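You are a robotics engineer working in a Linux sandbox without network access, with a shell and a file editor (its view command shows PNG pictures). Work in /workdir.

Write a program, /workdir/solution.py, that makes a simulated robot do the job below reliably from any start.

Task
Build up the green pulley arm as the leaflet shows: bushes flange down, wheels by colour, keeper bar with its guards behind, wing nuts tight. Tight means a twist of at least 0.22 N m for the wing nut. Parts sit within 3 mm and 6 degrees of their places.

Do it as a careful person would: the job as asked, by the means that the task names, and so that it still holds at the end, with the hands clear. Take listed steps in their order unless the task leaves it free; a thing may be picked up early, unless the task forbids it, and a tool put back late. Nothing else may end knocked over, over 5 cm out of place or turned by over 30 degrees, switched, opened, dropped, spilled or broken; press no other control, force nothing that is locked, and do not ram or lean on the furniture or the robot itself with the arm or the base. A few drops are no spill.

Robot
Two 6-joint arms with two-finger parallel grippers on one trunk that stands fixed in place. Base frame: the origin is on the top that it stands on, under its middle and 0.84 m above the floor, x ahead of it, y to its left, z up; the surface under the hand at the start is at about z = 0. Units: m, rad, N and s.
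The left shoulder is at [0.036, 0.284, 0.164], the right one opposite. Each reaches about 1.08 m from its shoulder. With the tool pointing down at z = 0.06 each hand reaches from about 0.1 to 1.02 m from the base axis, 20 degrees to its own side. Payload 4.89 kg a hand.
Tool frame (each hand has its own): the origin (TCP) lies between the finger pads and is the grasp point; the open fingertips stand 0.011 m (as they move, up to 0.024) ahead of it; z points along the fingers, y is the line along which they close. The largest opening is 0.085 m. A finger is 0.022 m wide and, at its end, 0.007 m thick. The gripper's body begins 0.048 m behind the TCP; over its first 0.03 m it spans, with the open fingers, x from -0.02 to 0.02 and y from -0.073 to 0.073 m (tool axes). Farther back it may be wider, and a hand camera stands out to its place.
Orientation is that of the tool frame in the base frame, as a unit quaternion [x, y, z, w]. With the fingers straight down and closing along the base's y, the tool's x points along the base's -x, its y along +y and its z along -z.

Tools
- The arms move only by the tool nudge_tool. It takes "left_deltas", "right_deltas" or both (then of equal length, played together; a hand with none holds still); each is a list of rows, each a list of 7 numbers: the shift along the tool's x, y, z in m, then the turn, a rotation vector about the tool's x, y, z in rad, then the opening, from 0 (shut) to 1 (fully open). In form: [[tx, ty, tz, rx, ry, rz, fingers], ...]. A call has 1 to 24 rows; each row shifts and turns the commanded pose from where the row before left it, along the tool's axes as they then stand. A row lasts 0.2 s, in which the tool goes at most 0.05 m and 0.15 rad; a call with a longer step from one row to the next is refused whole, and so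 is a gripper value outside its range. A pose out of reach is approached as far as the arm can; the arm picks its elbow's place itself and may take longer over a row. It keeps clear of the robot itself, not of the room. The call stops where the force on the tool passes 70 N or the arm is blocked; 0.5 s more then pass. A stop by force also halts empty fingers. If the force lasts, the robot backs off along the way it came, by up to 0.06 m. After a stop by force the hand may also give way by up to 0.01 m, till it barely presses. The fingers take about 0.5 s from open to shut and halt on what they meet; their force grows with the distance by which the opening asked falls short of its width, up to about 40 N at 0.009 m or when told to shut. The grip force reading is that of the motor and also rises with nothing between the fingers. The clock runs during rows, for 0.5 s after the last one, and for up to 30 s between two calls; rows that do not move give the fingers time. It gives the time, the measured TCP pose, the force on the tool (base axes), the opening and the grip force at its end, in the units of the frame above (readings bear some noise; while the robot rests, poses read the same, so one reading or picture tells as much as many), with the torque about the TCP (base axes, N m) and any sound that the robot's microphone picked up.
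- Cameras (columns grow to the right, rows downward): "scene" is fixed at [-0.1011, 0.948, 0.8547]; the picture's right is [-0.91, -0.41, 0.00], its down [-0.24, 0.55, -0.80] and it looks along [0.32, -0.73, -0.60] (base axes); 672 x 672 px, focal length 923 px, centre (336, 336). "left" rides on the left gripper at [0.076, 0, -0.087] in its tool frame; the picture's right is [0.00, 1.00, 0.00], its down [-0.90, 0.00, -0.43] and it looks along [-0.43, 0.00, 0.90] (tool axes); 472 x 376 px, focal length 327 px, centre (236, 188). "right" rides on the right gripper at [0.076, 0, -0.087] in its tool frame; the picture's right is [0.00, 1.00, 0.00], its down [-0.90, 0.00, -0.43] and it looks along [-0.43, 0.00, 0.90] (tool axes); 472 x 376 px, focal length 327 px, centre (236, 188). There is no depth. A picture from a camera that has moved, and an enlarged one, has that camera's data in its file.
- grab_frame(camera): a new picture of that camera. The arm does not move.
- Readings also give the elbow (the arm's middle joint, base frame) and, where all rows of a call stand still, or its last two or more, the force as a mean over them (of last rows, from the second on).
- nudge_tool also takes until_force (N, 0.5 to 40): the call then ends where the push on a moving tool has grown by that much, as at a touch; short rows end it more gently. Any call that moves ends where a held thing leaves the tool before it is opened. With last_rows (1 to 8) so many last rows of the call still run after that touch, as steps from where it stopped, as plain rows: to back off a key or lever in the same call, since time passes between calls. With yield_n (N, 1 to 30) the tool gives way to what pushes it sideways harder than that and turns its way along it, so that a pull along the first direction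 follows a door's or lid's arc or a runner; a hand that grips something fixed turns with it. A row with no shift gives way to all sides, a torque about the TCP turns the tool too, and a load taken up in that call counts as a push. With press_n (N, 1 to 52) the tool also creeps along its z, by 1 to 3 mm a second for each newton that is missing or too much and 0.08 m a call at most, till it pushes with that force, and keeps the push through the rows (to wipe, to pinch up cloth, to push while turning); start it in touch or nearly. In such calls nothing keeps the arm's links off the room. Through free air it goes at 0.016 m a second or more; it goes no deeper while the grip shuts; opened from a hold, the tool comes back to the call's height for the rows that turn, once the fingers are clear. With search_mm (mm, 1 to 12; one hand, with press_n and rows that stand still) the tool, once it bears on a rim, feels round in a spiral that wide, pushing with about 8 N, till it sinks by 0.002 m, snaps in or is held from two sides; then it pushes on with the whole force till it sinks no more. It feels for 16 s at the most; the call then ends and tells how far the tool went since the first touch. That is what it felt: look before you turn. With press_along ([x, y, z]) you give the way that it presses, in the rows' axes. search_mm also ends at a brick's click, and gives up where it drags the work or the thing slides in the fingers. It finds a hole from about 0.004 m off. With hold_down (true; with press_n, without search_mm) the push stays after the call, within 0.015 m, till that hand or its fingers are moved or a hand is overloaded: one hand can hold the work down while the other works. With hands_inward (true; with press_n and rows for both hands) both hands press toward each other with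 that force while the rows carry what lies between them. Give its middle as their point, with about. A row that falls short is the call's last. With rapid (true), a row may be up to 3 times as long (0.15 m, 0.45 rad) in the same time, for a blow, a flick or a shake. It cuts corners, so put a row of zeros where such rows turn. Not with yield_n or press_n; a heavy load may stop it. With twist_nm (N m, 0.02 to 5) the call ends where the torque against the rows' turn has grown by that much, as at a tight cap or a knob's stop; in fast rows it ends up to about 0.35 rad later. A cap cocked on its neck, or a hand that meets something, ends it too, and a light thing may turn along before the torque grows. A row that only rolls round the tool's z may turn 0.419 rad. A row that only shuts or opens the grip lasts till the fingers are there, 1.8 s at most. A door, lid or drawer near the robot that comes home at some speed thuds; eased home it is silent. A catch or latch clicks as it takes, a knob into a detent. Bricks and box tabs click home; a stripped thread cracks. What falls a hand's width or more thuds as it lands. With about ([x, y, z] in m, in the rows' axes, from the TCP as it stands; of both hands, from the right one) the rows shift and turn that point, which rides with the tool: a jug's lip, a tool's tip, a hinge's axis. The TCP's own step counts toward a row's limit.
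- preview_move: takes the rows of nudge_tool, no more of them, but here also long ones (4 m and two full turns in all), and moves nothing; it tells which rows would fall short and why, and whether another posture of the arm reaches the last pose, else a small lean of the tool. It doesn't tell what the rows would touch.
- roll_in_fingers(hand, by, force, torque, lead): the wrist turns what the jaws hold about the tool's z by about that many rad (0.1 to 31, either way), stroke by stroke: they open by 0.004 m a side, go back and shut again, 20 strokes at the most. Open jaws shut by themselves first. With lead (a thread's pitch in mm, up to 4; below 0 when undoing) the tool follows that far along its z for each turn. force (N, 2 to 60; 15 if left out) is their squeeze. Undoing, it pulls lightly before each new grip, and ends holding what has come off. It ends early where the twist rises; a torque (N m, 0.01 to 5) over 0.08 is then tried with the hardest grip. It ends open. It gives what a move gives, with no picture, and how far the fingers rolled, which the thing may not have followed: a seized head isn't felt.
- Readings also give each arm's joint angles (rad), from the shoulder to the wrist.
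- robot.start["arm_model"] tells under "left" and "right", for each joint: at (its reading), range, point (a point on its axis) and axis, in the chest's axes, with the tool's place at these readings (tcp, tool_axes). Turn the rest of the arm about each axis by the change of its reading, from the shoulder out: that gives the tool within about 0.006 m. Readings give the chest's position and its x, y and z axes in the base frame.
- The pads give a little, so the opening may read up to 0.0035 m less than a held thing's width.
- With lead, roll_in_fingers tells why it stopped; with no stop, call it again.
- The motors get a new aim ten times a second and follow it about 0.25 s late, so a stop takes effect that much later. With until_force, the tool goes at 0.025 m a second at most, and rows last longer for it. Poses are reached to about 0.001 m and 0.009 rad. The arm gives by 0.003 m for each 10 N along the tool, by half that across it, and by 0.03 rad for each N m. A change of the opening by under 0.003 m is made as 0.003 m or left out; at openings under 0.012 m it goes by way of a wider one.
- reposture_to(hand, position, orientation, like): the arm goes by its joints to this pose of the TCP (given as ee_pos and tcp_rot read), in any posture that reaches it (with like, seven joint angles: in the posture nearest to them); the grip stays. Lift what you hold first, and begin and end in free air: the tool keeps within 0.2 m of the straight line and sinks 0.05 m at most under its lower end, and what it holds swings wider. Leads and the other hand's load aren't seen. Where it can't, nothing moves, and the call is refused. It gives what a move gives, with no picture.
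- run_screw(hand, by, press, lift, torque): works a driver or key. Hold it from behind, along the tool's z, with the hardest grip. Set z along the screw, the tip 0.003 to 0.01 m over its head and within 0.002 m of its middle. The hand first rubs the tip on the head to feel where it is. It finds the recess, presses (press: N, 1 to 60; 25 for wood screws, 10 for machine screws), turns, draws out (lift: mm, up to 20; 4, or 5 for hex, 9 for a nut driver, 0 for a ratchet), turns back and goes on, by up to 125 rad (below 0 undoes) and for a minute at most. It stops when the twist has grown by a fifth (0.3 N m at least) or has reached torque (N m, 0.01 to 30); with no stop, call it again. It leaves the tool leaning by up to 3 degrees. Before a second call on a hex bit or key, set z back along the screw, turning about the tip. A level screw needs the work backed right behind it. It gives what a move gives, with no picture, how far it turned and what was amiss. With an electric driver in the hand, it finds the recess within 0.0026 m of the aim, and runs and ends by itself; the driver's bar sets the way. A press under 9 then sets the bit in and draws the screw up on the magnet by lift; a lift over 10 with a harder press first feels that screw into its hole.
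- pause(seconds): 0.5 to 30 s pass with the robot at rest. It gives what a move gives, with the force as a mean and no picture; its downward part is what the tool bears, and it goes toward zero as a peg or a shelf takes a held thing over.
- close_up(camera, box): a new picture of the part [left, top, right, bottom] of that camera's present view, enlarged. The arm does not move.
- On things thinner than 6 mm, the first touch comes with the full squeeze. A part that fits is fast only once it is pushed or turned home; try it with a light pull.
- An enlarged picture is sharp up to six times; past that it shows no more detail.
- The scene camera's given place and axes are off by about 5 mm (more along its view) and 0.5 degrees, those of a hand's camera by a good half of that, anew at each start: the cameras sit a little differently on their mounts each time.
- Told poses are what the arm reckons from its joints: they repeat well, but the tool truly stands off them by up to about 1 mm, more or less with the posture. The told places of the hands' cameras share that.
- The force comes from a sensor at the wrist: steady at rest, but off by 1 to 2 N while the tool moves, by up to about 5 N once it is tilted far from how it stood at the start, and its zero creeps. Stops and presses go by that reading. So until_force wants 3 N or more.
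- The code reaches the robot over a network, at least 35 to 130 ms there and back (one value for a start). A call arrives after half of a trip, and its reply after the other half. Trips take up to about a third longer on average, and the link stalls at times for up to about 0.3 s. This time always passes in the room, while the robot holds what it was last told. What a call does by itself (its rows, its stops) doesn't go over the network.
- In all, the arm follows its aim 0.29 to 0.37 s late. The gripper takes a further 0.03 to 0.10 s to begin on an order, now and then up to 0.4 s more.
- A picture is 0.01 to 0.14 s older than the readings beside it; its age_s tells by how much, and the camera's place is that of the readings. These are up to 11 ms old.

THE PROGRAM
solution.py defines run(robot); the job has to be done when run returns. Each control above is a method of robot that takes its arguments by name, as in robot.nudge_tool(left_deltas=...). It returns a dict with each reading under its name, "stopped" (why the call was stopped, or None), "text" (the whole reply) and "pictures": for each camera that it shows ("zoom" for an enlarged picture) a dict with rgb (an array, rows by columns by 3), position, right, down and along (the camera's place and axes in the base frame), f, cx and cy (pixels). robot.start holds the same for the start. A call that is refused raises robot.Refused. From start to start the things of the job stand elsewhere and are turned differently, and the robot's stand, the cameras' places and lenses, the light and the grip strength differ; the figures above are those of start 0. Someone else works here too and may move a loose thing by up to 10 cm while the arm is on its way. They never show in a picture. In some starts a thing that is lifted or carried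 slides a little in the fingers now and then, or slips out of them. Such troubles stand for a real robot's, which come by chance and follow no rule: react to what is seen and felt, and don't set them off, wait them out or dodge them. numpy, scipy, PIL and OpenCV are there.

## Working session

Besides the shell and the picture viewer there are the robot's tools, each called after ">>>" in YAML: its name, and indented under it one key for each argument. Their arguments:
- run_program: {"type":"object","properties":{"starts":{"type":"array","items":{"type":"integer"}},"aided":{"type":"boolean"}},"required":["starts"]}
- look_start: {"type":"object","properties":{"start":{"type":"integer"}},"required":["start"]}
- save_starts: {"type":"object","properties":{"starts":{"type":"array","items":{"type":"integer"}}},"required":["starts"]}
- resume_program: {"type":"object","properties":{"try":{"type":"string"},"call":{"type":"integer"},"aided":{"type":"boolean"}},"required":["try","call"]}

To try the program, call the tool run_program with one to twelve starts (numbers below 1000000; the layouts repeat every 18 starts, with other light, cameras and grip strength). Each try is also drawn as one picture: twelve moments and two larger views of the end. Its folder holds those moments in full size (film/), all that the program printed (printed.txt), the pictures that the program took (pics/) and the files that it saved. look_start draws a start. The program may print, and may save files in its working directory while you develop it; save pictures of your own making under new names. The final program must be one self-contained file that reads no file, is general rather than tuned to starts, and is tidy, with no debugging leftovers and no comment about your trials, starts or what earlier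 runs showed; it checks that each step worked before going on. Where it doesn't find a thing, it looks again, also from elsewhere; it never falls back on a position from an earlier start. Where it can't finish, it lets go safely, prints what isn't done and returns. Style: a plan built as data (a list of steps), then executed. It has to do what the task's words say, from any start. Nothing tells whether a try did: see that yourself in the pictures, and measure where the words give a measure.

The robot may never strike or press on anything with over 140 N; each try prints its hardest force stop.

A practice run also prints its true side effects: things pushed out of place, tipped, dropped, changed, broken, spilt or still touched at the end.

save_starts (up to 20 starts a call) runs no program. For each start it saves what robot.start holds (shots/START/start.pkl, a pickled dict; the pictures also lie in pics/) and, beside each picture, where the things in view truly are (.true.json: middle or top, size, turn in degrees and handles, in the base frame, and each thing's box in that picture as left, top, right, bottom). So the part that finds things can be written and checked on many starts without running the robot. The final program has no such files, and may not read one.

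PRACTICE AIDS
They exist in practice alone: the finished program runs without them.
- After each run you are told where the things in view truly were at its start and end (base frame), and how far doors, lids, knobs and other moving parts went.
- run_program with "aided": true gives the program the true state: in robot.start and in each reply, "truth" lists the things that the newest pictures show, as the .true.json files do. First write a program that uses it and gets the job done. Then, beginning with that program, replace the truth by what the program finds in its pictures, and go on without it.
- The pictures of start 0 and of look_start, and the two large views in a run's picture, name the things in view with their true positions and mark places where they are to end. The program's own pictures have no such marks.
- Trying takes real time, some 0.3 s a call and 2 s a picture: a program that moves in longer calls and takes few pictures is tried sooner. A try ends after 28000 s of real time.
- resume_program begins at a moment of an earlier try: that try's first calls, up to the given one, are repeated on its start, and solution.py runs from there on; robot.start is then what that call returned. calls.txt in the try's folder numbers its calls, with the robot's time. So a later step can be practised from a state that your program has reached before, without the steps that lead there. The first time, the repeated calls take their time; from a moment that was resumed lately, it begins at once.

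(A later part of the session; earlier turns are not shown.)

```bash
cd /workdir && cat src/a_geom.py src/b_models.py src/c_view.py
```

```text
"""Builds up the green pulley arm: bushes, wheels, keeper bar and wing nuts.

The right hand does the work and finds everything with its own camera, by fitting
wire models of the parts to the edges in its pictures. Units: m, rad, N.
"""
import math
from contextlib import suppress
from dataclasses import dataclass

import cv2
import numpy as np
from scipy.optimize import least_squares
from scipy.spatial import ConvexHull
from scipy.spatial.transform import Rotation

# ---------------------------------------------------------------- geometry

MM = 0.001
UP = np.array([0.0, 0.0, 1.0])
DOWN = np.diag([-1.0, 1.0, -1.0])  # fingers straight down, closing along the base's y


def turn(vector):
    return Rotation.from_rotvec(vector).as_matrix()


def turn_vector(matrix):
    return Rotation.from_matrix(matrix).as_rotvec()


def rx(angle):
    return turn([angle, 0, 0])


def ry(angle):
    return turn([0, angle, 0])


def rz(angle):
    return turn([0, 0, angle])


def unit(vectors):
    return vectors / (np.linalg.norm(vectors, axis=-1, keepdims=True) + 1e-12)


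def wrap(angle, period=2 * math.pi):
    return (angle + period / 2) % period - period / 2


def heading(vector):
    return math.atan2(vector[1], vector[0])


def level_gap(a, b):
    return float(np.linalg.norm(np.asarray(a)[:2] - np.asarray(b)[:2]))


def at_height(point, z):
    return np.array([point[0], point[1], z])


@dataclass
class Pose:
    p: np.ndarray
    R: np.ndarray

    def __matmul__(self, other):
        return Pose(self.p + self.R @ other.p, self.R @ other.R)

    def inverse(self):
        return Pose(-self.R.T @ self.p, self.R.T)

    def place(self, points):
        return np.asarray(points, float) @ self.R.T + self.p

    def shifted(self, shift):
        return Pose(self.p + shift, self.R)

    @property
    def tilt(self):
        return math.acos(np.clip(self.R[2, 2], -1, 1))


# ---------------------------------------------------------------- wire models

def circle(radius, z, x=0.0, count=24):
    angles = np.arange(count) * 2 * math.pi / count
    return np.column_stack([x + radius * np.cos(angles), radius * np.sin(angles), np.full(count, z)])


def lathe(*profile, x=0.0):
    """The corners of a convex turned body, from (radius, z) pairs."""
    return np.vstack([circle(radius, z, x) for radius, z in profile])


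def block(xs, ys, zs):
    return np.array([(x, y, z) for x in xs for y in ys for z in zs], float)


def face_planes(corners):
    return np.unique(ConvexHull(corners).equations.round(7), axis=0)


def hidden(points, eye, solids):
    """Which points have one of the convex solids between them and the eye."""
    ways = unit(eye - points)
    blocked = np.zeros(len(points), bool)
    for planes in solids:
        depth = points @ planes[:, :3].T + planes[:, 3] + 0.1 * MM
        rate = ways @ planes[:, :3].T
        reach = -depth / np.where(np.abs(rate) < 1e-9, 1e-9, rate)
        enter = np.where(rate < 0, reach, 0).max(axis=1)
        leave = np.where(rate >= 0, reach, np.inf).min(axis=1)
        blocked |= leave > np.maximum(enter, 0)
    return blocked


class Model:
    """A part as convex solids and ring marks (given in mm), and the edges that it shows to an eye."""

    def __init__(self, solids, rings=(), spacing=1.0):
        self.pieces = [corners * MM for corners in solids]
        self.corners = np.vstack(self.pieces)
        self.solids = [face_planes(corners) for corners in self.pieces]
        rows = []
        for corners in solids:
            hull = ConvexHull(corners)
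            for face, neighbours in enumerate(hull.neighbors):
                for k, other in enumerate(neighbours):
                    left, right = hull.equations[[face, other], :3]
                    a, b = corners[np.delete(hull.simplices[face], k)]
                    if other < face or left @ right > 0.999:
                        continue
                    count = max(1, round(np.linalg.norm(b - a) / spacing))
                    for share in (np.arange(count) + 0.5) / count:
                        point = a + share * (b - a)
                        rows.append((point, point, unit(b - a), left, right, left @ right < 0.8))
        for radius, z, face_z, x in rings:
            normal = UP if face_z > 0 else -UP
            for point in circle(radius, z, x, max(16, round(2 * math.pi * radius / spacing))):
                way = unit(np.array([-point[1], point[0] - x, 0]))
                rows.append((point, at_height(point, face_z), way, normal, normal, True))
        points, probes, self.ways, self.left, self.right, self.sharp = map(np.array, zip(*rows))
        self.points, self.probes = points * MM, probes * MM

    def edges(self, pose, eye, screens=()):
        """Points and directions (base frame) of the edges seen from the eye, past the screens."""
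        local_eye = pose.inverse().place(eye)
        sight = local_eye - self.points
        left, right = (sight * self.left).sum(1) > 0, (sight * self.right).sum(1) > 0
        shown = np.flatnonzero((left != right) | (left & self.sharp))
        shown = shown[~hidden(self.probes[shown], local_eye, self.solids)]
        points, ways = pose.place(self.points[shown]), self.ways[shown] @ pose.R.T
        free = ~hidden(points, eye, screens)
        return points[free], ways[free]


def wing(side):
    outline = [(6.4, 10), (6.4, 1.8), (8, 1.8), (12, 3), (19.4, 12), (19.4, 17.8), (18.4, 20), (16.3, 21),
               (13.4, 21), (11.9, 20)]
    return np.array([(side * r, y, z) for r, z in outline for y in (-1.95, 1.95)])


STATIONS = (-120, -40, 40, 120)  # mm along the row of studs, from the wall plate to the free end
STUD_TOP = 62 * MM

BUSH = Model([lathe((10.5, 0), (11, 0.5), (11, 2.5), (10.5, 3)), lathe((6.8, 3), (6.8, 21.4), (6.25, 22))],
             [(4.9, 22, 22, 0), (4.35, 21.4, 22, 0), (4.9, 0, 0, 0)])
WHEEL = Model([lathe((28, 0.5), (28, 1.3)), lathe((28, 14.6), (27.7, 16))],
              [(r, z, 16, 0) for r, z in ((22.4, 16), (21, 14.1), (13.45, 14.1), (12, 16), (8.1, 16), (7.1, 15))],
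              spacing=2.5)
NUT = Model([lathe((8, 0), (8.4, 0.8), (8.4, 9.2), (8, 10)), wing(1), wing(-1)],
            [(4.85, 10, 10, 0), (4.25, 9.4, 10, 0), (4.85, 0, 0, 0)])
BAR = Model([block((-138, 138), (-13, 13), (0, 8))]
            + [block((x - 6, x + 6), (12, 35), (0, 8)) for x in STATIONS]
            + [block((x - 6, x + 6), (31, 35), (-14, 1)) for x in STATIONS],
            [(4.7, 8, 8, x) for x in STATIONS], spacing=3)
STUD_END = Model([lathe((4, -1.2), (2.95, 0))], spacing=0.8)


def stud(x):
    return lathe((4, 24), (4, 62), x=x)


def pulley_arm(wheels, bar):
    """The arm with its first so many wheels on it, and with or without the keeper bar."""
    solids = [block((-210, 150), (-20, 20), (0, 24)), block((-215, -210), (-42, 42), (0, 85))]
    solids += [stud(x) for x in STATIONS] + [lathe((28, 27), (28, 43), x=x) for x in STATIONS[:wheels]]
    solids += [piece / MM + 46 * UP for piece in BAR.pieces if bar]
    return Model(solids, spacing=4)


@dataclass(frozen=True, eq=False)
class Kind:
    """A kind of part. Heights are taken from its underside, when it stands as it is to be fitted."""
    name: str
    model: Model
    width: float  # between the fingers
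    opening: float  # of the fingers round it, before and after the grip
    tips: float  # height of the fingertips in the grip
    field: float  # width of a picture that shows it with its surroundings
    seat: float  # height of its underside over the bench once it is home
    press_gap: float  # opening of the fingers when they press it home
    press_face: float  # height of the face that they press on
    standing: tuple = ()  # its poses when it stands on a level surface at the origin
    lying: tuple = ()  # and when it has fallen over
    lying_width: float = 0.0  # between the fingers, when it is taken lying
    lying_grip: float = 0.0  # how far along its axis it is taken then


def resting(model, attitudes, headings, period=2 * math.pi):
    """Poses that rest on the plane z = 0 with their middle over the origin."""
    poses = []
    for attitude in attitudes:
        for angle in np.arange(headings) * period / headings:
            R = rz(angle) @ attitude
            corners = model.corners @ R.T
            middle = R @ (model.corners.min(0) + model.corners.max(0)) / 2
            poses.append(Pose(-at_height(middle, corners[:, 2].min()), R))
    return tuple(poses)


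UPRIGHT, ON_SIDE = np.eye(3), rx(math.pi / 2)
BUSHES = Kind("bush", BUSH, 13.6 * MM, 30 * MM, 6.5 * MM, 0.10, 24 * MM, 17 * MM, 3 * MM,
              resting(BUSH, [UPRIGHT], 1), resting(BUSH, [rx(0.22) @ ON_SIDE], 30), 13.6 * MM, 16 * MM)
WHEELS = Kind("wheel", WHEEL, 56 * MM, 68 * MM, 2.5 * MM, 0.14, 27 * MM, 30 * MM, 16 * MM,
              resting(WHEEL, [UPRIGHT], 1), resting(WHEEL, [ON_SIDE], 24, math.pi), 56 * MM, 8 * MM)
BARS = Kind("keeper bar", BAR, 26 * MM, 46 * MM, 0.0, 0.30, 46 * MM, 12 * MM, 8 * MM)
NUTS = Kind("wing nut", NUT, 16.8 * MM, 34 * MM, 2.5 * MM, 0.11, 54 * MM, 0.0, 0.0,
            resting(NUT, [UPRIGHT], 18, math.pi),
            resting(NUT, [ON_SIDE @ rz(roll) for roll in (0, 0.3, -0.3)], 36), 39 * MM, 18 * MM)


# ---------------------------------------------------------------- pictures and model fitting

def sample(image, uv):
    """The image's values at the pixel places uv (rows x columns x 2); zero outside."""
    uv = (uv - 0.5).astype(np.float32)
    parts = [cv2.remap(image, uv[i:i + 30000], None, cv2.INTER_LINEAR) for i in range(0, len(uv), 30000)]
    return np.concatenate(parts)


class View:
    """A picture, its camera (x right, y down, z along the view) and its field of edges."""

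    def __init__(self, picture, lens):
        axes = np.column_stack([picture["right"], picture["down"], picture["along"]])
        self.told = Pose(np.array(picture["position"], float), axes)
        self.told_f = float(picture["f"])
        self.correct(lens)
        self.rgb = np.asarray(picture["rgb"], np.float32)
        self.centre = np.array([picture["cx"], picture["cy"]], float)
        self.size = np.array(self.rgb.shape[1::-1])
        smooth = cv2.GaussianBlur(np.log(self.rgb + 40), (0, 0), 1.0)
        gx, gy = (cv2.Sobel(smooth, cv2.CV_32F, *order) / 8 for order in ((1, 0), (0, 1)))
        xx, yy, xy = (gx * gx).sum(2), (gy * gy).sum(2), (gx * gy).sum(2)
        self.tensor = np.dstack([xx - yy, 2 * xy, xx + yy])
        self.faint = 6 * float(np.median(xx + yy)) + 0.008 ** 2

    def correct(self, lens):
        """lens: the camera's shift (3) and turn (3) on its mount, and the share by which its focal length is off."""
        self.camera = self.told @ Pose(lens[:3], turn(lens[3:6]))
        self.f = self.told_f * (1 + lens[6])

    def project(self, points):
        local = (np.asarray(points) - self.camera.p) @ self.camera.R
        return self.centre + self.f * local[..., :2] / np.maximum(local[..., 2:], 1e-3)

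    def scale(self, point):
        """Pixels for each metre at a point."""
        return self.f / max((point - self.camera.p) @ self.camera.R[:, 2], 1e-3)

    def shows(self, points, margin=0):
        uv = self.project(points)
        return np.all((uv >= margin) & (uv <= self.size - margin), axis=-1)

    def on_level(self, uv, z):
        """Where the rays through the pixels meet the level plane at height z."""
        uv = np.asarray(uv, float)
        rays = np.concatenate([(uv - self.centre) / self.f, np.ones_like(uv[..., :1])], -1) @ self.camera.R.T
        return self.camera.p + rays * (z - self.camera.p[2]) / rays[..., 2:]

    def normals(self, points, ways):
        along = unit(self.project(points + ways * 1e-4) - self.project(points))
        return np.column_stack([-along[:, 1], along[:, 0]])

    def edge_field(self, blur):
        """Edge direction as a double angle, of length 1 on a clear edge, spread over blur pixels."""
        field = self.tensor[..., :2] / (self.tensor[..., 2:] + 4 * self.faint)
        return cv2.GaussianBlur(field, (0, 0), blur)

    def edge_offsets(self, uv, normals, reach):
        """How far along its normal the best edge within reach lies from each place, and how clear it is."""
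        offsets = np.arange(-math.ceil(reach) - 1, math.ceil(reach) + 2, dtype=float)
        values = sample(self.tensor, uv[:, None] + normals[:, None] * offsets[:, None])
        across = (values[..., :2] * double_angle(normals)[:, None]).sum(2)
        strength = np.sqrt(np.maximum(across + values[..., 2], 0) / 2)
        before, middle, after = strength[:, :-2], strength[:, 1:-1], strength[:, 2:]
        clear = np.maximum(across / (values[..., 2] + self.faint), 0)[:, 1:-1] ** 2
        clear = clear * ((middle >= before) & (middle > after))
        place = offsets[1:-1] + np.clip(0.5 * (before - after) / (before - 2 * middle + after - 1e-9), -0.5, 0.5)
        best = np.argmax(clear * np.sqrt(middle) * np.exp(-1.5 * (place / reach) ** 2), axis=1)
        rows = np.arange(len(uv))
        return place[rows, best], clear[rows, best]


def double_angle(normals):
    return np.column_stack([normals[:, 0] ** 2 - normals[:, 1] ** 2, 2 * normals[:, 0] * normals[:, 1]])


def level_grid(radius, step):
    line = np.arange(-math.ceil(radius / step), math.ceil(radius / step) + 1) * step
    shifts = np.array([(x, y, 0.0) for x in line for y in line])
    return shifts[np.linalg.norm(shifts, axis=1) <= radius + step / 2]


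def search(view, model, poses, shifts, blur, screens=(), keep=3):
    """The best few of the poses, each under the one of the shifts that lays most of its edges on the picture's."""
    field = view.edge_field(max(0.8, blur * view.scale(poses[0].p)))
    found = []
    for pose in poses:
        points, ways = model.edges(pose, view.camera.p, screens)
        if len(points) < 8:
            continue
        some = np.linspace(0, len(points) - 1, min(len(points), 260)).astype(int)
        directions = double_angle(view.normals(points[some], ways[some]))
        values = sample(field, view.project(points[some] + shifts[:, None]))
        scores = np.einsum("spk,pk->s", values, directions) / len(some)
        found.append((scores.max(), pose.shifted(shifts[scores.argmax()])))
    return [pose for _, pose in sorted(found, key=lambda pair: -pair[0])[:keep]]


@dataclass
class Fit:
    pose: Pose
    score: float  # the share of the model's edges that the picture bears out


def refine(views, model, start, freedom, screens=(), reach=1.5 * MM):
    """Pulls a pose onto the pictures' edges. freedom: how far it may shift along and turn about the base axes."""
    freedom = np.asarray(freedom, float)
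    pose, moved, score = start, np.zeros(6), 0.0
    for share in (1, 0.8, 0.6, 0.45, 0.3, 0.2, 0.2, 0.2):
        rows, misses, weights, votes = [], [], [], []
        for view in views:
            points, ways = model.edges(pose, view.camera.p, screens)
            inside = view.shows(points, 3)
            points, ways = points[inside], ways[inside]
            if len(points) < 8:
                continue
            scale = view.scale(points.mean(0))
            span = max(1.5, share * reach * scale)
            uv, normals = view.project(points), view.normals(points, ways)
            offsets, clear = view.edge_offsets(uv, normals, span)
            slopes = np.column_stack([((view.project(points + 1e-5 * axis) - uv) * normals).sum(1) / 1e-5
                                      for axis in np.eye(3)])
            rows.append(np.hstack([slopes, np.cross(points - pose.p, slopes)]) / span)
            misses.append(offsets / span)
            weights.append(clear / (1 + (2 * offsets / span) ** 2))
            votes.append(np.minimum(1, 1.5 * clear) * (np.abs(offsets) < span))
        if not rows:
            return Fit(start, 0.0)
        slopes, miss, weight = np.vstack(rows) * freedom, np.concatenate(misses), np.concatenate(weights)
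        step = np.linalg.solve(slopes.T @ (slopes * weight[:, None]) + np.eye(6), slopes.T @ (weight * miss) - moved)
        moved += step
        pose = Pose(start.p + (moved * freedom)[:3], turn((moved * freedom)[3:]) @ start.R)
        score = float(np.concatenate(votes).mean())
    return Fit(pose, score)


def fit(view, model, poses, shifts, freedom, blur=0.5 * MM, screens=(), keep=3):
    fits = [refine([view], model, pose, freedom, screens, 3 * blur)
            for pose in search(view, model, poses, shifts, blur, screens, keep)]
    return max(fits, key=lambda found: found.score, default=Fit(poses[0], 0.0))
```

```bash
cd /workdir && cat src/d_find.py src/e_hand.py
```

```text
# ---------------------------------------------------------------- where parts may be, in a wide picture

FAINT, LIKELY, SURE = 0.38, 0.5, 0.68  # scores of a fit


def tints(rgb):
    """Redness, blueness and brightness, each as a logarithm."""
    logs = np.log(rgb + 12)
    return logs[..., 0] - logs[..., 1], logs[..., 2] - logs[..., :2].mean(-1), logs.mean(-1)


class TopView:
    """A wide picture redrawn as seen from straight above, on the level plane at height z."""

    CELL = 1.5 * MM

    def __init__(self, view, z, screens):
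        self.view = view
        middle = view.on_level(view.size * [0.5, 0.4], z)
        xs, ys = np.mgrid[-0.28:0.28:self.CELL, -0.45:0.45:self.CELL]
        self.points = middle + np.dstack([xs, ys, np.zeros_like(xs)])
        self.uv = view.project(self.points)
        covered = hidden(self.points.reshape(-1, 3), view.camera.p, screens).reshape(xs.shape)
        self.valid = view.shows(self.points, 2) & ~covered
        self.red, self.blue, self.bright = tints(sample(view.rgb, self.uv))

    def blur(self, image, size):
        return cv2.GaussianBlur(np.asarray(image * self.valid, np.float32), (0, 0), size / self.CELL)

    def contrast(self, image):
        """How the image differs from the surface round about."""
        filled = np.where(self.valid, image, np.median(image[self.valid]))
        coded = np.clip((filled - np.median(filled)) * 100 + 128, 0, 255).astype(np.uint8)
        return (coded.astype(np.float32) - cv2.medianBlur(coded, 61)) / 100

    def peaks(self, image, apart, count):
        image = np.where(self.valid, image, -1).astype(np.float32)
        window = np.ones((2 * round(apart / self.CELL) + 1,) * 2, np.uint8)
        rows, columns = np.nonzero((image == cv2.dilate(image, window)) & (image > 0.2 * image.max()))
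        order = np.argsort(-image[rows, columns])[:count]
        return list(self.points[rows[order], columns[order]])

    def strips(self, mask, length):
        """The middles, headings and lengths of the patches of the mask that may be part of a thing that long."""
        mask = cv2.morphologyEx((mask & self.valid).astype(np.uint8), cv2.MORPH_OPEN, np.ones((5, 5), np.uint8))
        count, labels = cv2.connectedComponents(mask)
        found = []
        for label in range(1, count):
            points = self.points[labels == label]
            if len(points) > 500:
                way = np.linalg.svd(points - points.mean(0), full_matrices=False)[2][0]
                along = (points - points.mean(0)) @ way
                if 0.4 * length < np.ptp(along) < 1.4 * length:
                    found.append((points.mean(0) + way * (along.min() + along.max()) / 2, heading(way), np.ptp(along)))
        return found

    def small_things(self, tinted, count):
        """Spots with that tint and with edges running in all directions."""
        tensor = sample(self.view.tensor, self.uv)
        tensor = tensor / (tensor[..., 2:] + 4 * self.view.faint)
        a, b, total = (self.blur(tensor[..., k], 7 * MM) for k in range(3))
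        tinted = np.clip(tinted, 0, 1)
        spot = np.maximum(self.blur(tinted, 6 * MM) - self.blur(tinted, 20 * MM), 0)
        return self.peaks((total - np.hypot(a, b)) * spot, 15 * MM, count)

    def green(self):
        return self.blur(self.red, 3 * MM) < -0.1

    def black(self):
        return (self.contrast(self.bright) < -0.35) & (np.abs(self.red) < 0.17) & (np.abs(self.blue) < 0.25)

    def bushes(self):
        return self.small_things((-self.contrast(self.blue) - 0.1) / 0.3 * (self.contrast(self.red) > -0.05), 12)

    def nuts(self):
        return self.small_things(self.contrast(self.blue) / 0.15 * (np.abs(self.red - 0.02) < 0.15), 24)

    def wheels(self):
        ring = np.vstack([circle(radius * MM, 0, count=32) for radius in (7.5, 12.7, 21.7, 28, 28)])
        tensor = sample(self.view.edge_field(0.6), self.uv)
        middle = self.view.on_level(self.view.size * [0.5, 0.4], 0)
        directions = double_angle(self.view.normals(middle + ring, np.cross(UP, unit(ring))))
        kernels = np.zeros((2, 41, 41), np.float32)
        rows, columns = (ring[:, :2] / self.CELL + 20).round().astype(int).T
        for k in range(2):
            np.add.at(kernels[k], (rows, columns), directions[:, k])
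        return self.peaks(sum(cv2.filter2D(tensor[..., k], -1, kernels[k]) for k in range(2)), 25 * MM, 8)


def recognise(view, kind, point, radius):
    """The part of that kind, standing or lying on the bench, within the radius of the point."""
    blur = max(0.6 * MM, 2 / view.scale(point))
    shifts = level_grid(radius, 1.5 * blur)
    floor = at_height(point, 3 * MM)
    best = fit(view, kind.model, [pose.shifted(floor) for pose in kind.standing], shifts,
               [0.01, 0.01, 0.002, 0, 0, 0.1], blur)
    if best.score < SURE:
        lying = fit(view, kind.model, [pose.shifted(floor) for pose in kind.lying], shifts,
                    [0.01, 0.01, 0.002, 0.1, 0.1, 0.1], blur, keep=6)
        best = max(best, lying, key=lambda found: found.score)
    if kind is not WHEELS and best.score > LIKELY and is_brass(view, kind.model, best.pose) != (kind is BUSHES):
        return Fit(best.pose, 0.0)
    return best


def recognise_strip(top, mask, model, floor):
    """A long thing that lies level at that height, by the patches of its colour."""
    low, high = model.corners[:, 0].min(), model.corners[:, 0].max()
    best = Fit(None, 0.0)
    for centre, angle, length in top.strips(mask, high - low):
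        slack = abs(high - low - length) / 2 + 0.045
        shifts = np.mgrid[-slack:slack:1.5 * MM, -0.02:0.02:1.5 * MM, 0:1].reshape(3, -1).T @ rz(angle).T
        attitudes = [rz(angle + flip + 0.015 * k) for flip in (0, math.pi) for k in range(-4, 5)]
        poses = [Pose(at_height(centre, floor) - R[:, 0] * (low + high) / 2, R) for R in attitudes]
        found = fit(top.view, model, poses, shifts, [0.01, 0.01, 0.002, 0, 0, 0.05], 1.2 * MM, keep=6)
        best = max(best, found, key=lambda one: one.score)
    return best


def outline_mask(view, model, pose):
    mask = np.zeros(view.rgb.shape[:2], np.uint8)
    for corners in model.pieces:
        cv2.fillConvexPoly(mask, cv2.convexHull(view.project(pose.place(corners)).round().astype(np.int32)), 1)
    return mask


def is_brass(view, model, pose):
    blue = tints(view.rgb)[1]
    return np.median(blue[outline_mask(view, model, pose) > 0]) < min(np.median(blue), -0.35)


def clutter(view, model, pose, places):
    """For each set of points beside a part, how many sharp edges of other things the picture shows there."""
    energy = view.tensor[..., 2]
    edges = energy / (energy + 10 * view.faint + 0.03 ** 2)
    edges[cv2.dilate(outline_mask(view, model, pose), np.ones((9, 9), np.uint8)) > 0] = 0
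    edges = cv2.GaussianBlur(edges ** 2, (0, 0), 3)
    return [float(sample(edges, view.project(points)[None]).mean()) for points in places]


def wheel_colour(view, pose):
    face = pose.place(np.vstack([circle(radius * MM, 16 * MM) for radius in (16, 19, 25)]))
    red, blue, _ = (np.median(tint) for tint in tints(sample(view.rgb, view.project(face)[None])))
    surroundings = np.median(tints(view.rgb[::4, ::4])[1])
    if red > 0.35:
        return "red"
    if red < -0.11 and blue > 0.1:
        return "blue"
    return "yellow" if blue < min(0.6 * surroundings, -0.1) else "white"


def wheel_orders(rgb):
    """What each drawing of the finished arm in a picture shows: the wheels' colours from the wall plate on."""
    red, blue, bright = tints(cv2.GaussianBlur(rgb, (0, 0), 0.7))
    paper = bright >= np.percentile(bright, 70)
    red, blue, bright = (tint - np.median(tint[paper]) for tint in (red, blue, bright))
    inks = {"red": red > 0.55, "blue": (blue > 0.35) & (red < -0.12),
            "yellow": (blue < -0.55) & (red > -0.05) & (red < 0.35) & (bright > -1.0)}
    drawn = (bright < -0.6) | inks["yellow"]
    count, labels, boxes, _ = cv2.connectedComponentsWithStats(
        cv2.morphologyEx(drawn.astype(np.uint8), cv2.MORPH_CLOSE, np.ones((3, 3), np.uint8)))
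    orders = []
    for label in range(1, count):
        left, top, width, height, area = boxes[label]
        cut_off = min(left, top) == 0 or left + width == rgb.shape[1] or top + height == rgb.shape[0]
        drawing = labels == label
        if cut_off or area < 500 or np.median(bright[drawing]) > -0.8:
            continue
        if any((ink & drawing).sum() < 0.01 * area for ink in inks.values()):
            continue
        pixels = np.argwhere(drawing)
        along, across = (pixels @ np.linalg.svd(pixels - pixels.mean(0), full_matrices=False)[2].T).T
        along = (along - along.min()) / np.ptp(along)
        if np.ptp(across[along > 0.88]) > np.ptp(across[along < 0.12]):
            along = 1 - along
        stations = (np.array(STATIONS) + 215) / 365
        order = ["white"] * 4
        for colour, ink in inks.items():
            misses = np.abs(stations - np.median(along[ink[drawing]]))
            if misses.min() < 0.07:
                order[misses.argmin()] = colour
        if len(set(order)) == 4:
            orders.append(tuple(order))
    return orders


# ---------------------------------------------------------------- the hand

FULL_OPENING = 0.085
ROW_SHIFT, ROW_TURN, ROW_ROLL = 0.045, 0.14, 0.41  # the most that one row is to go
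ROLL_RANGE = 2.95  # of the wrist's last joint, either way


class Setback(Exception):
    """Something did not go as meant; the step may be tried again."""


def fingertips(opening):
    """How far the fingertips stand ahead of the TCP."""
    return MM * np.interp(opening / MM, [0, 12, 25, 39, 56, 64, 85], [24.1, 24.5, 24, 22.7, 19.8, 17.9, 11.3])


def pointing(yaw, lean=(0, 0, 0)):
    """The fingers down, turned by yaw about the vertical and then leant by a level rotation vector."""
    return turn(lean) @ rz(yaw) @ DOWN


def lean_and_yaw(R):
    axis = np.cross(-UP, R[:, 2])
    lean = unit(axis) * math.atan2(np.linalg.norm(axis), -R[2, 2])
    return lean, heading(-turn(lean).T @ R[:, 0])


class Hand:
    """One arm with its gripper and camera."""

    def __init__(self, robot, side):
        self.robot, self.side, self.reading = robot, side, robot.start
        self.sense = 1 if side == "left" else -1
        model = robot.start["arm_model"][side]
        self.swivel = np.add(model["point"][0], robot.start["chest position"])  # on the first joint's axis
        self.offset = np.subtract(model["tcp"], model["point"][0]) @ model["axis"][1]  # of the tool, to the left
        self.opening = min(self.width, FULL_OPENING)
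        self.lens = np.zeros(7)
        first = View(robot.start["pictures"][side], self.lens)
        self.mount, self.f, self.size = self.pose.inverse() @ first.told, first.f, first.size

    def read(self, name):
        return np.array(self.reading[f"{self.side}_{name}"], float)

    @property
    def pose(self):
        return Pose(self.read("ee_pos"), Rotation.from_quat(self.read("tcp_rot")).as_matrix())

    @property
    def width(self):
        return float(self.read("width"))

    @property
    def roll(self):
        """The wrist's last joint, counted as the yaw is."""
        return self.sense * float(self.read("joint angles")[6])

    @property
    def push(self):
        """The force with which the hand bears down."""
        return float(self.read("contact_force")[2])

    @property
    def twist(self):
        """The torque with which the hand turns a thing clockwise, as seen from above."""
        return float(self.read("torque")[2])

    @property
    def tip_height(self):
        return self.pose.place([0, 0, fingertips(self.width)])[2]

    def bearing(self, point):
        """The yaw at which the wrist's last joint is mid-range, with the fingers down over the point."""
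        return heading(point - self.swivel) - math.asin(np.clip(self.offset / level_gap(point, self.swivel), -1, 1))

    def row(self, shift=(0, 0, 0), rotation=(0, 0, 0)):
        return [float(value) for value in (*shift, *rotation, self.opening / FULL_OPENING)]

    def rows_to(self, target, pace=ROW_SHIFT):
        """Rows from the present pose to the target, turning the way that the wrist has room for."""
        ends = []
        for pose in (self.pose, target):
            lean, yaw = lean_and_yaw(pose.R)
            bearing = self.bearing(pose.p)
            ends.append(np.array([*pose.p, *lean, bearing + wrap(yaw - bearing)]))
        way = ends[1] - ends[0]
        count = math.ceil(max(np.linalg.norm(way[:3]) / pace, np.linalg.norm(way[3:]) / (0.9 * ROW_TURN), 1))
        poses = [Pose(state[:3], pointing(state[6], state[3:6])) for state in np.linspace(*ends, count + 1)]
        steps = [a.inverse() @ b for a, b in zip(poses, poses[1:])]
        return [self.row(step.p, turn_vector(step.R)) for step in steps]

    def send(self, rows, **options):
        """Plays the rows, and returns why they were stopped, if they were."""
        for first in range(0, len(rows), 24):
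            self.reading = self.robot.nudge_tool(**{f"{self.side}_deltas": rows[first:first + 24]}, **options)
            if self.reading["stopped"]:
                return self.reading["stopped"]
        return None

    def move(self, target, pace=ROW_SHIFT, rest=0):
        """A move through free air; rest: how many rows the hand then stands still for."""
        start = self.pose
        for _ in range(3):
            stop = self.send(self.rows_to(target, pace) + [self.row()] * rest)
            if not stop and np.linalg.norm(self.pose.p - target.p) < 0.02:
                return
            if stop and "left the tool" not in stop:
                self.send(self.rows_to(start, pace)[:2])
                break
        raise Setback(f"the {self.side} hand did not get through: {stop or 'out of reach'}")

    def rise(self, z, pace=ROW_SHIFT):
        if self.pose.p[2] < z - 5 * MM:
            self.move(Pose(at_height(self.pose.p, z), self.pose.R), pace)

    def align(self, target):
        """Comes down on the target in short steps, each of which takes out what the last one missed by."""
        for above in (5 * MM, 2.5 * MM, 0, 0, 0):
            self.move(target.shifted(above * UP), rest=1)
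            miss = self.pose.inverse() @ target
            if not above and np.linalg.norm(miss.p[:2]) < 0.35 * MM and np.linalg.norm(turn_vector(miss.R)) < 0.005:
                return

    def feel(self, shift, force, pace):
        """Shifts the hand until it meets that force, and tells whether it did."""
        stop = self.send(self.rows_to(self.pose.shifted(shift), pace), until_force=force)
        return bool(stop) and "left the tool" not in stop

    def set_jaws(self, opening):
        self.opening = opening
        self.send([self.row()])

    def roll_rows(self, angle, pace=ROW_ROLL):
        count = max(1, math.ceil(abs(angle) / pace))
        return [self.row(rotation=(0, 0, angle / count))] * count

    def fingers(self):
        """The fingers, as solids that hide what lies behind them."""
        half, ahead = self.width / 2, fingertips(self.width)
        return [face_planes(self.pose.place(block((-0.0115, 0.0115), (side * half, side * (half + 0.02)),
                                                  (-0.05, ahead + 0.5 * MM)))) for side in (1, -1)]

    def look(self):
        return View(self.robot.grab_frame(camera=self.side)["pictures"][self.side], self.lens)

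    def enlarge(self, centre, width):
        box = self.size * np.clip(width / self.size[0], 1 / 6, 1)
        corner = np.clip(centre - box / 2, 0, self.size - box)
        reply = self.robot.close_up(camera=self.side, box=[int(round(v)) for v in (*corner, *(corner + box))])
        return View(reply["pictures"]["zoom"], self.lens)

    def look_at(self, point, field):
        """An enlarged picture round the point, field metres wide there."""
        local = (self.pose @ self.mount @ Pose(self.lens[:3], turn(self.lens[3:6]))).inverse().place(point)
        return self.enlarge(self.size / 2 + self.f * local[:2] / local[2], self.f * field / local[2])
```

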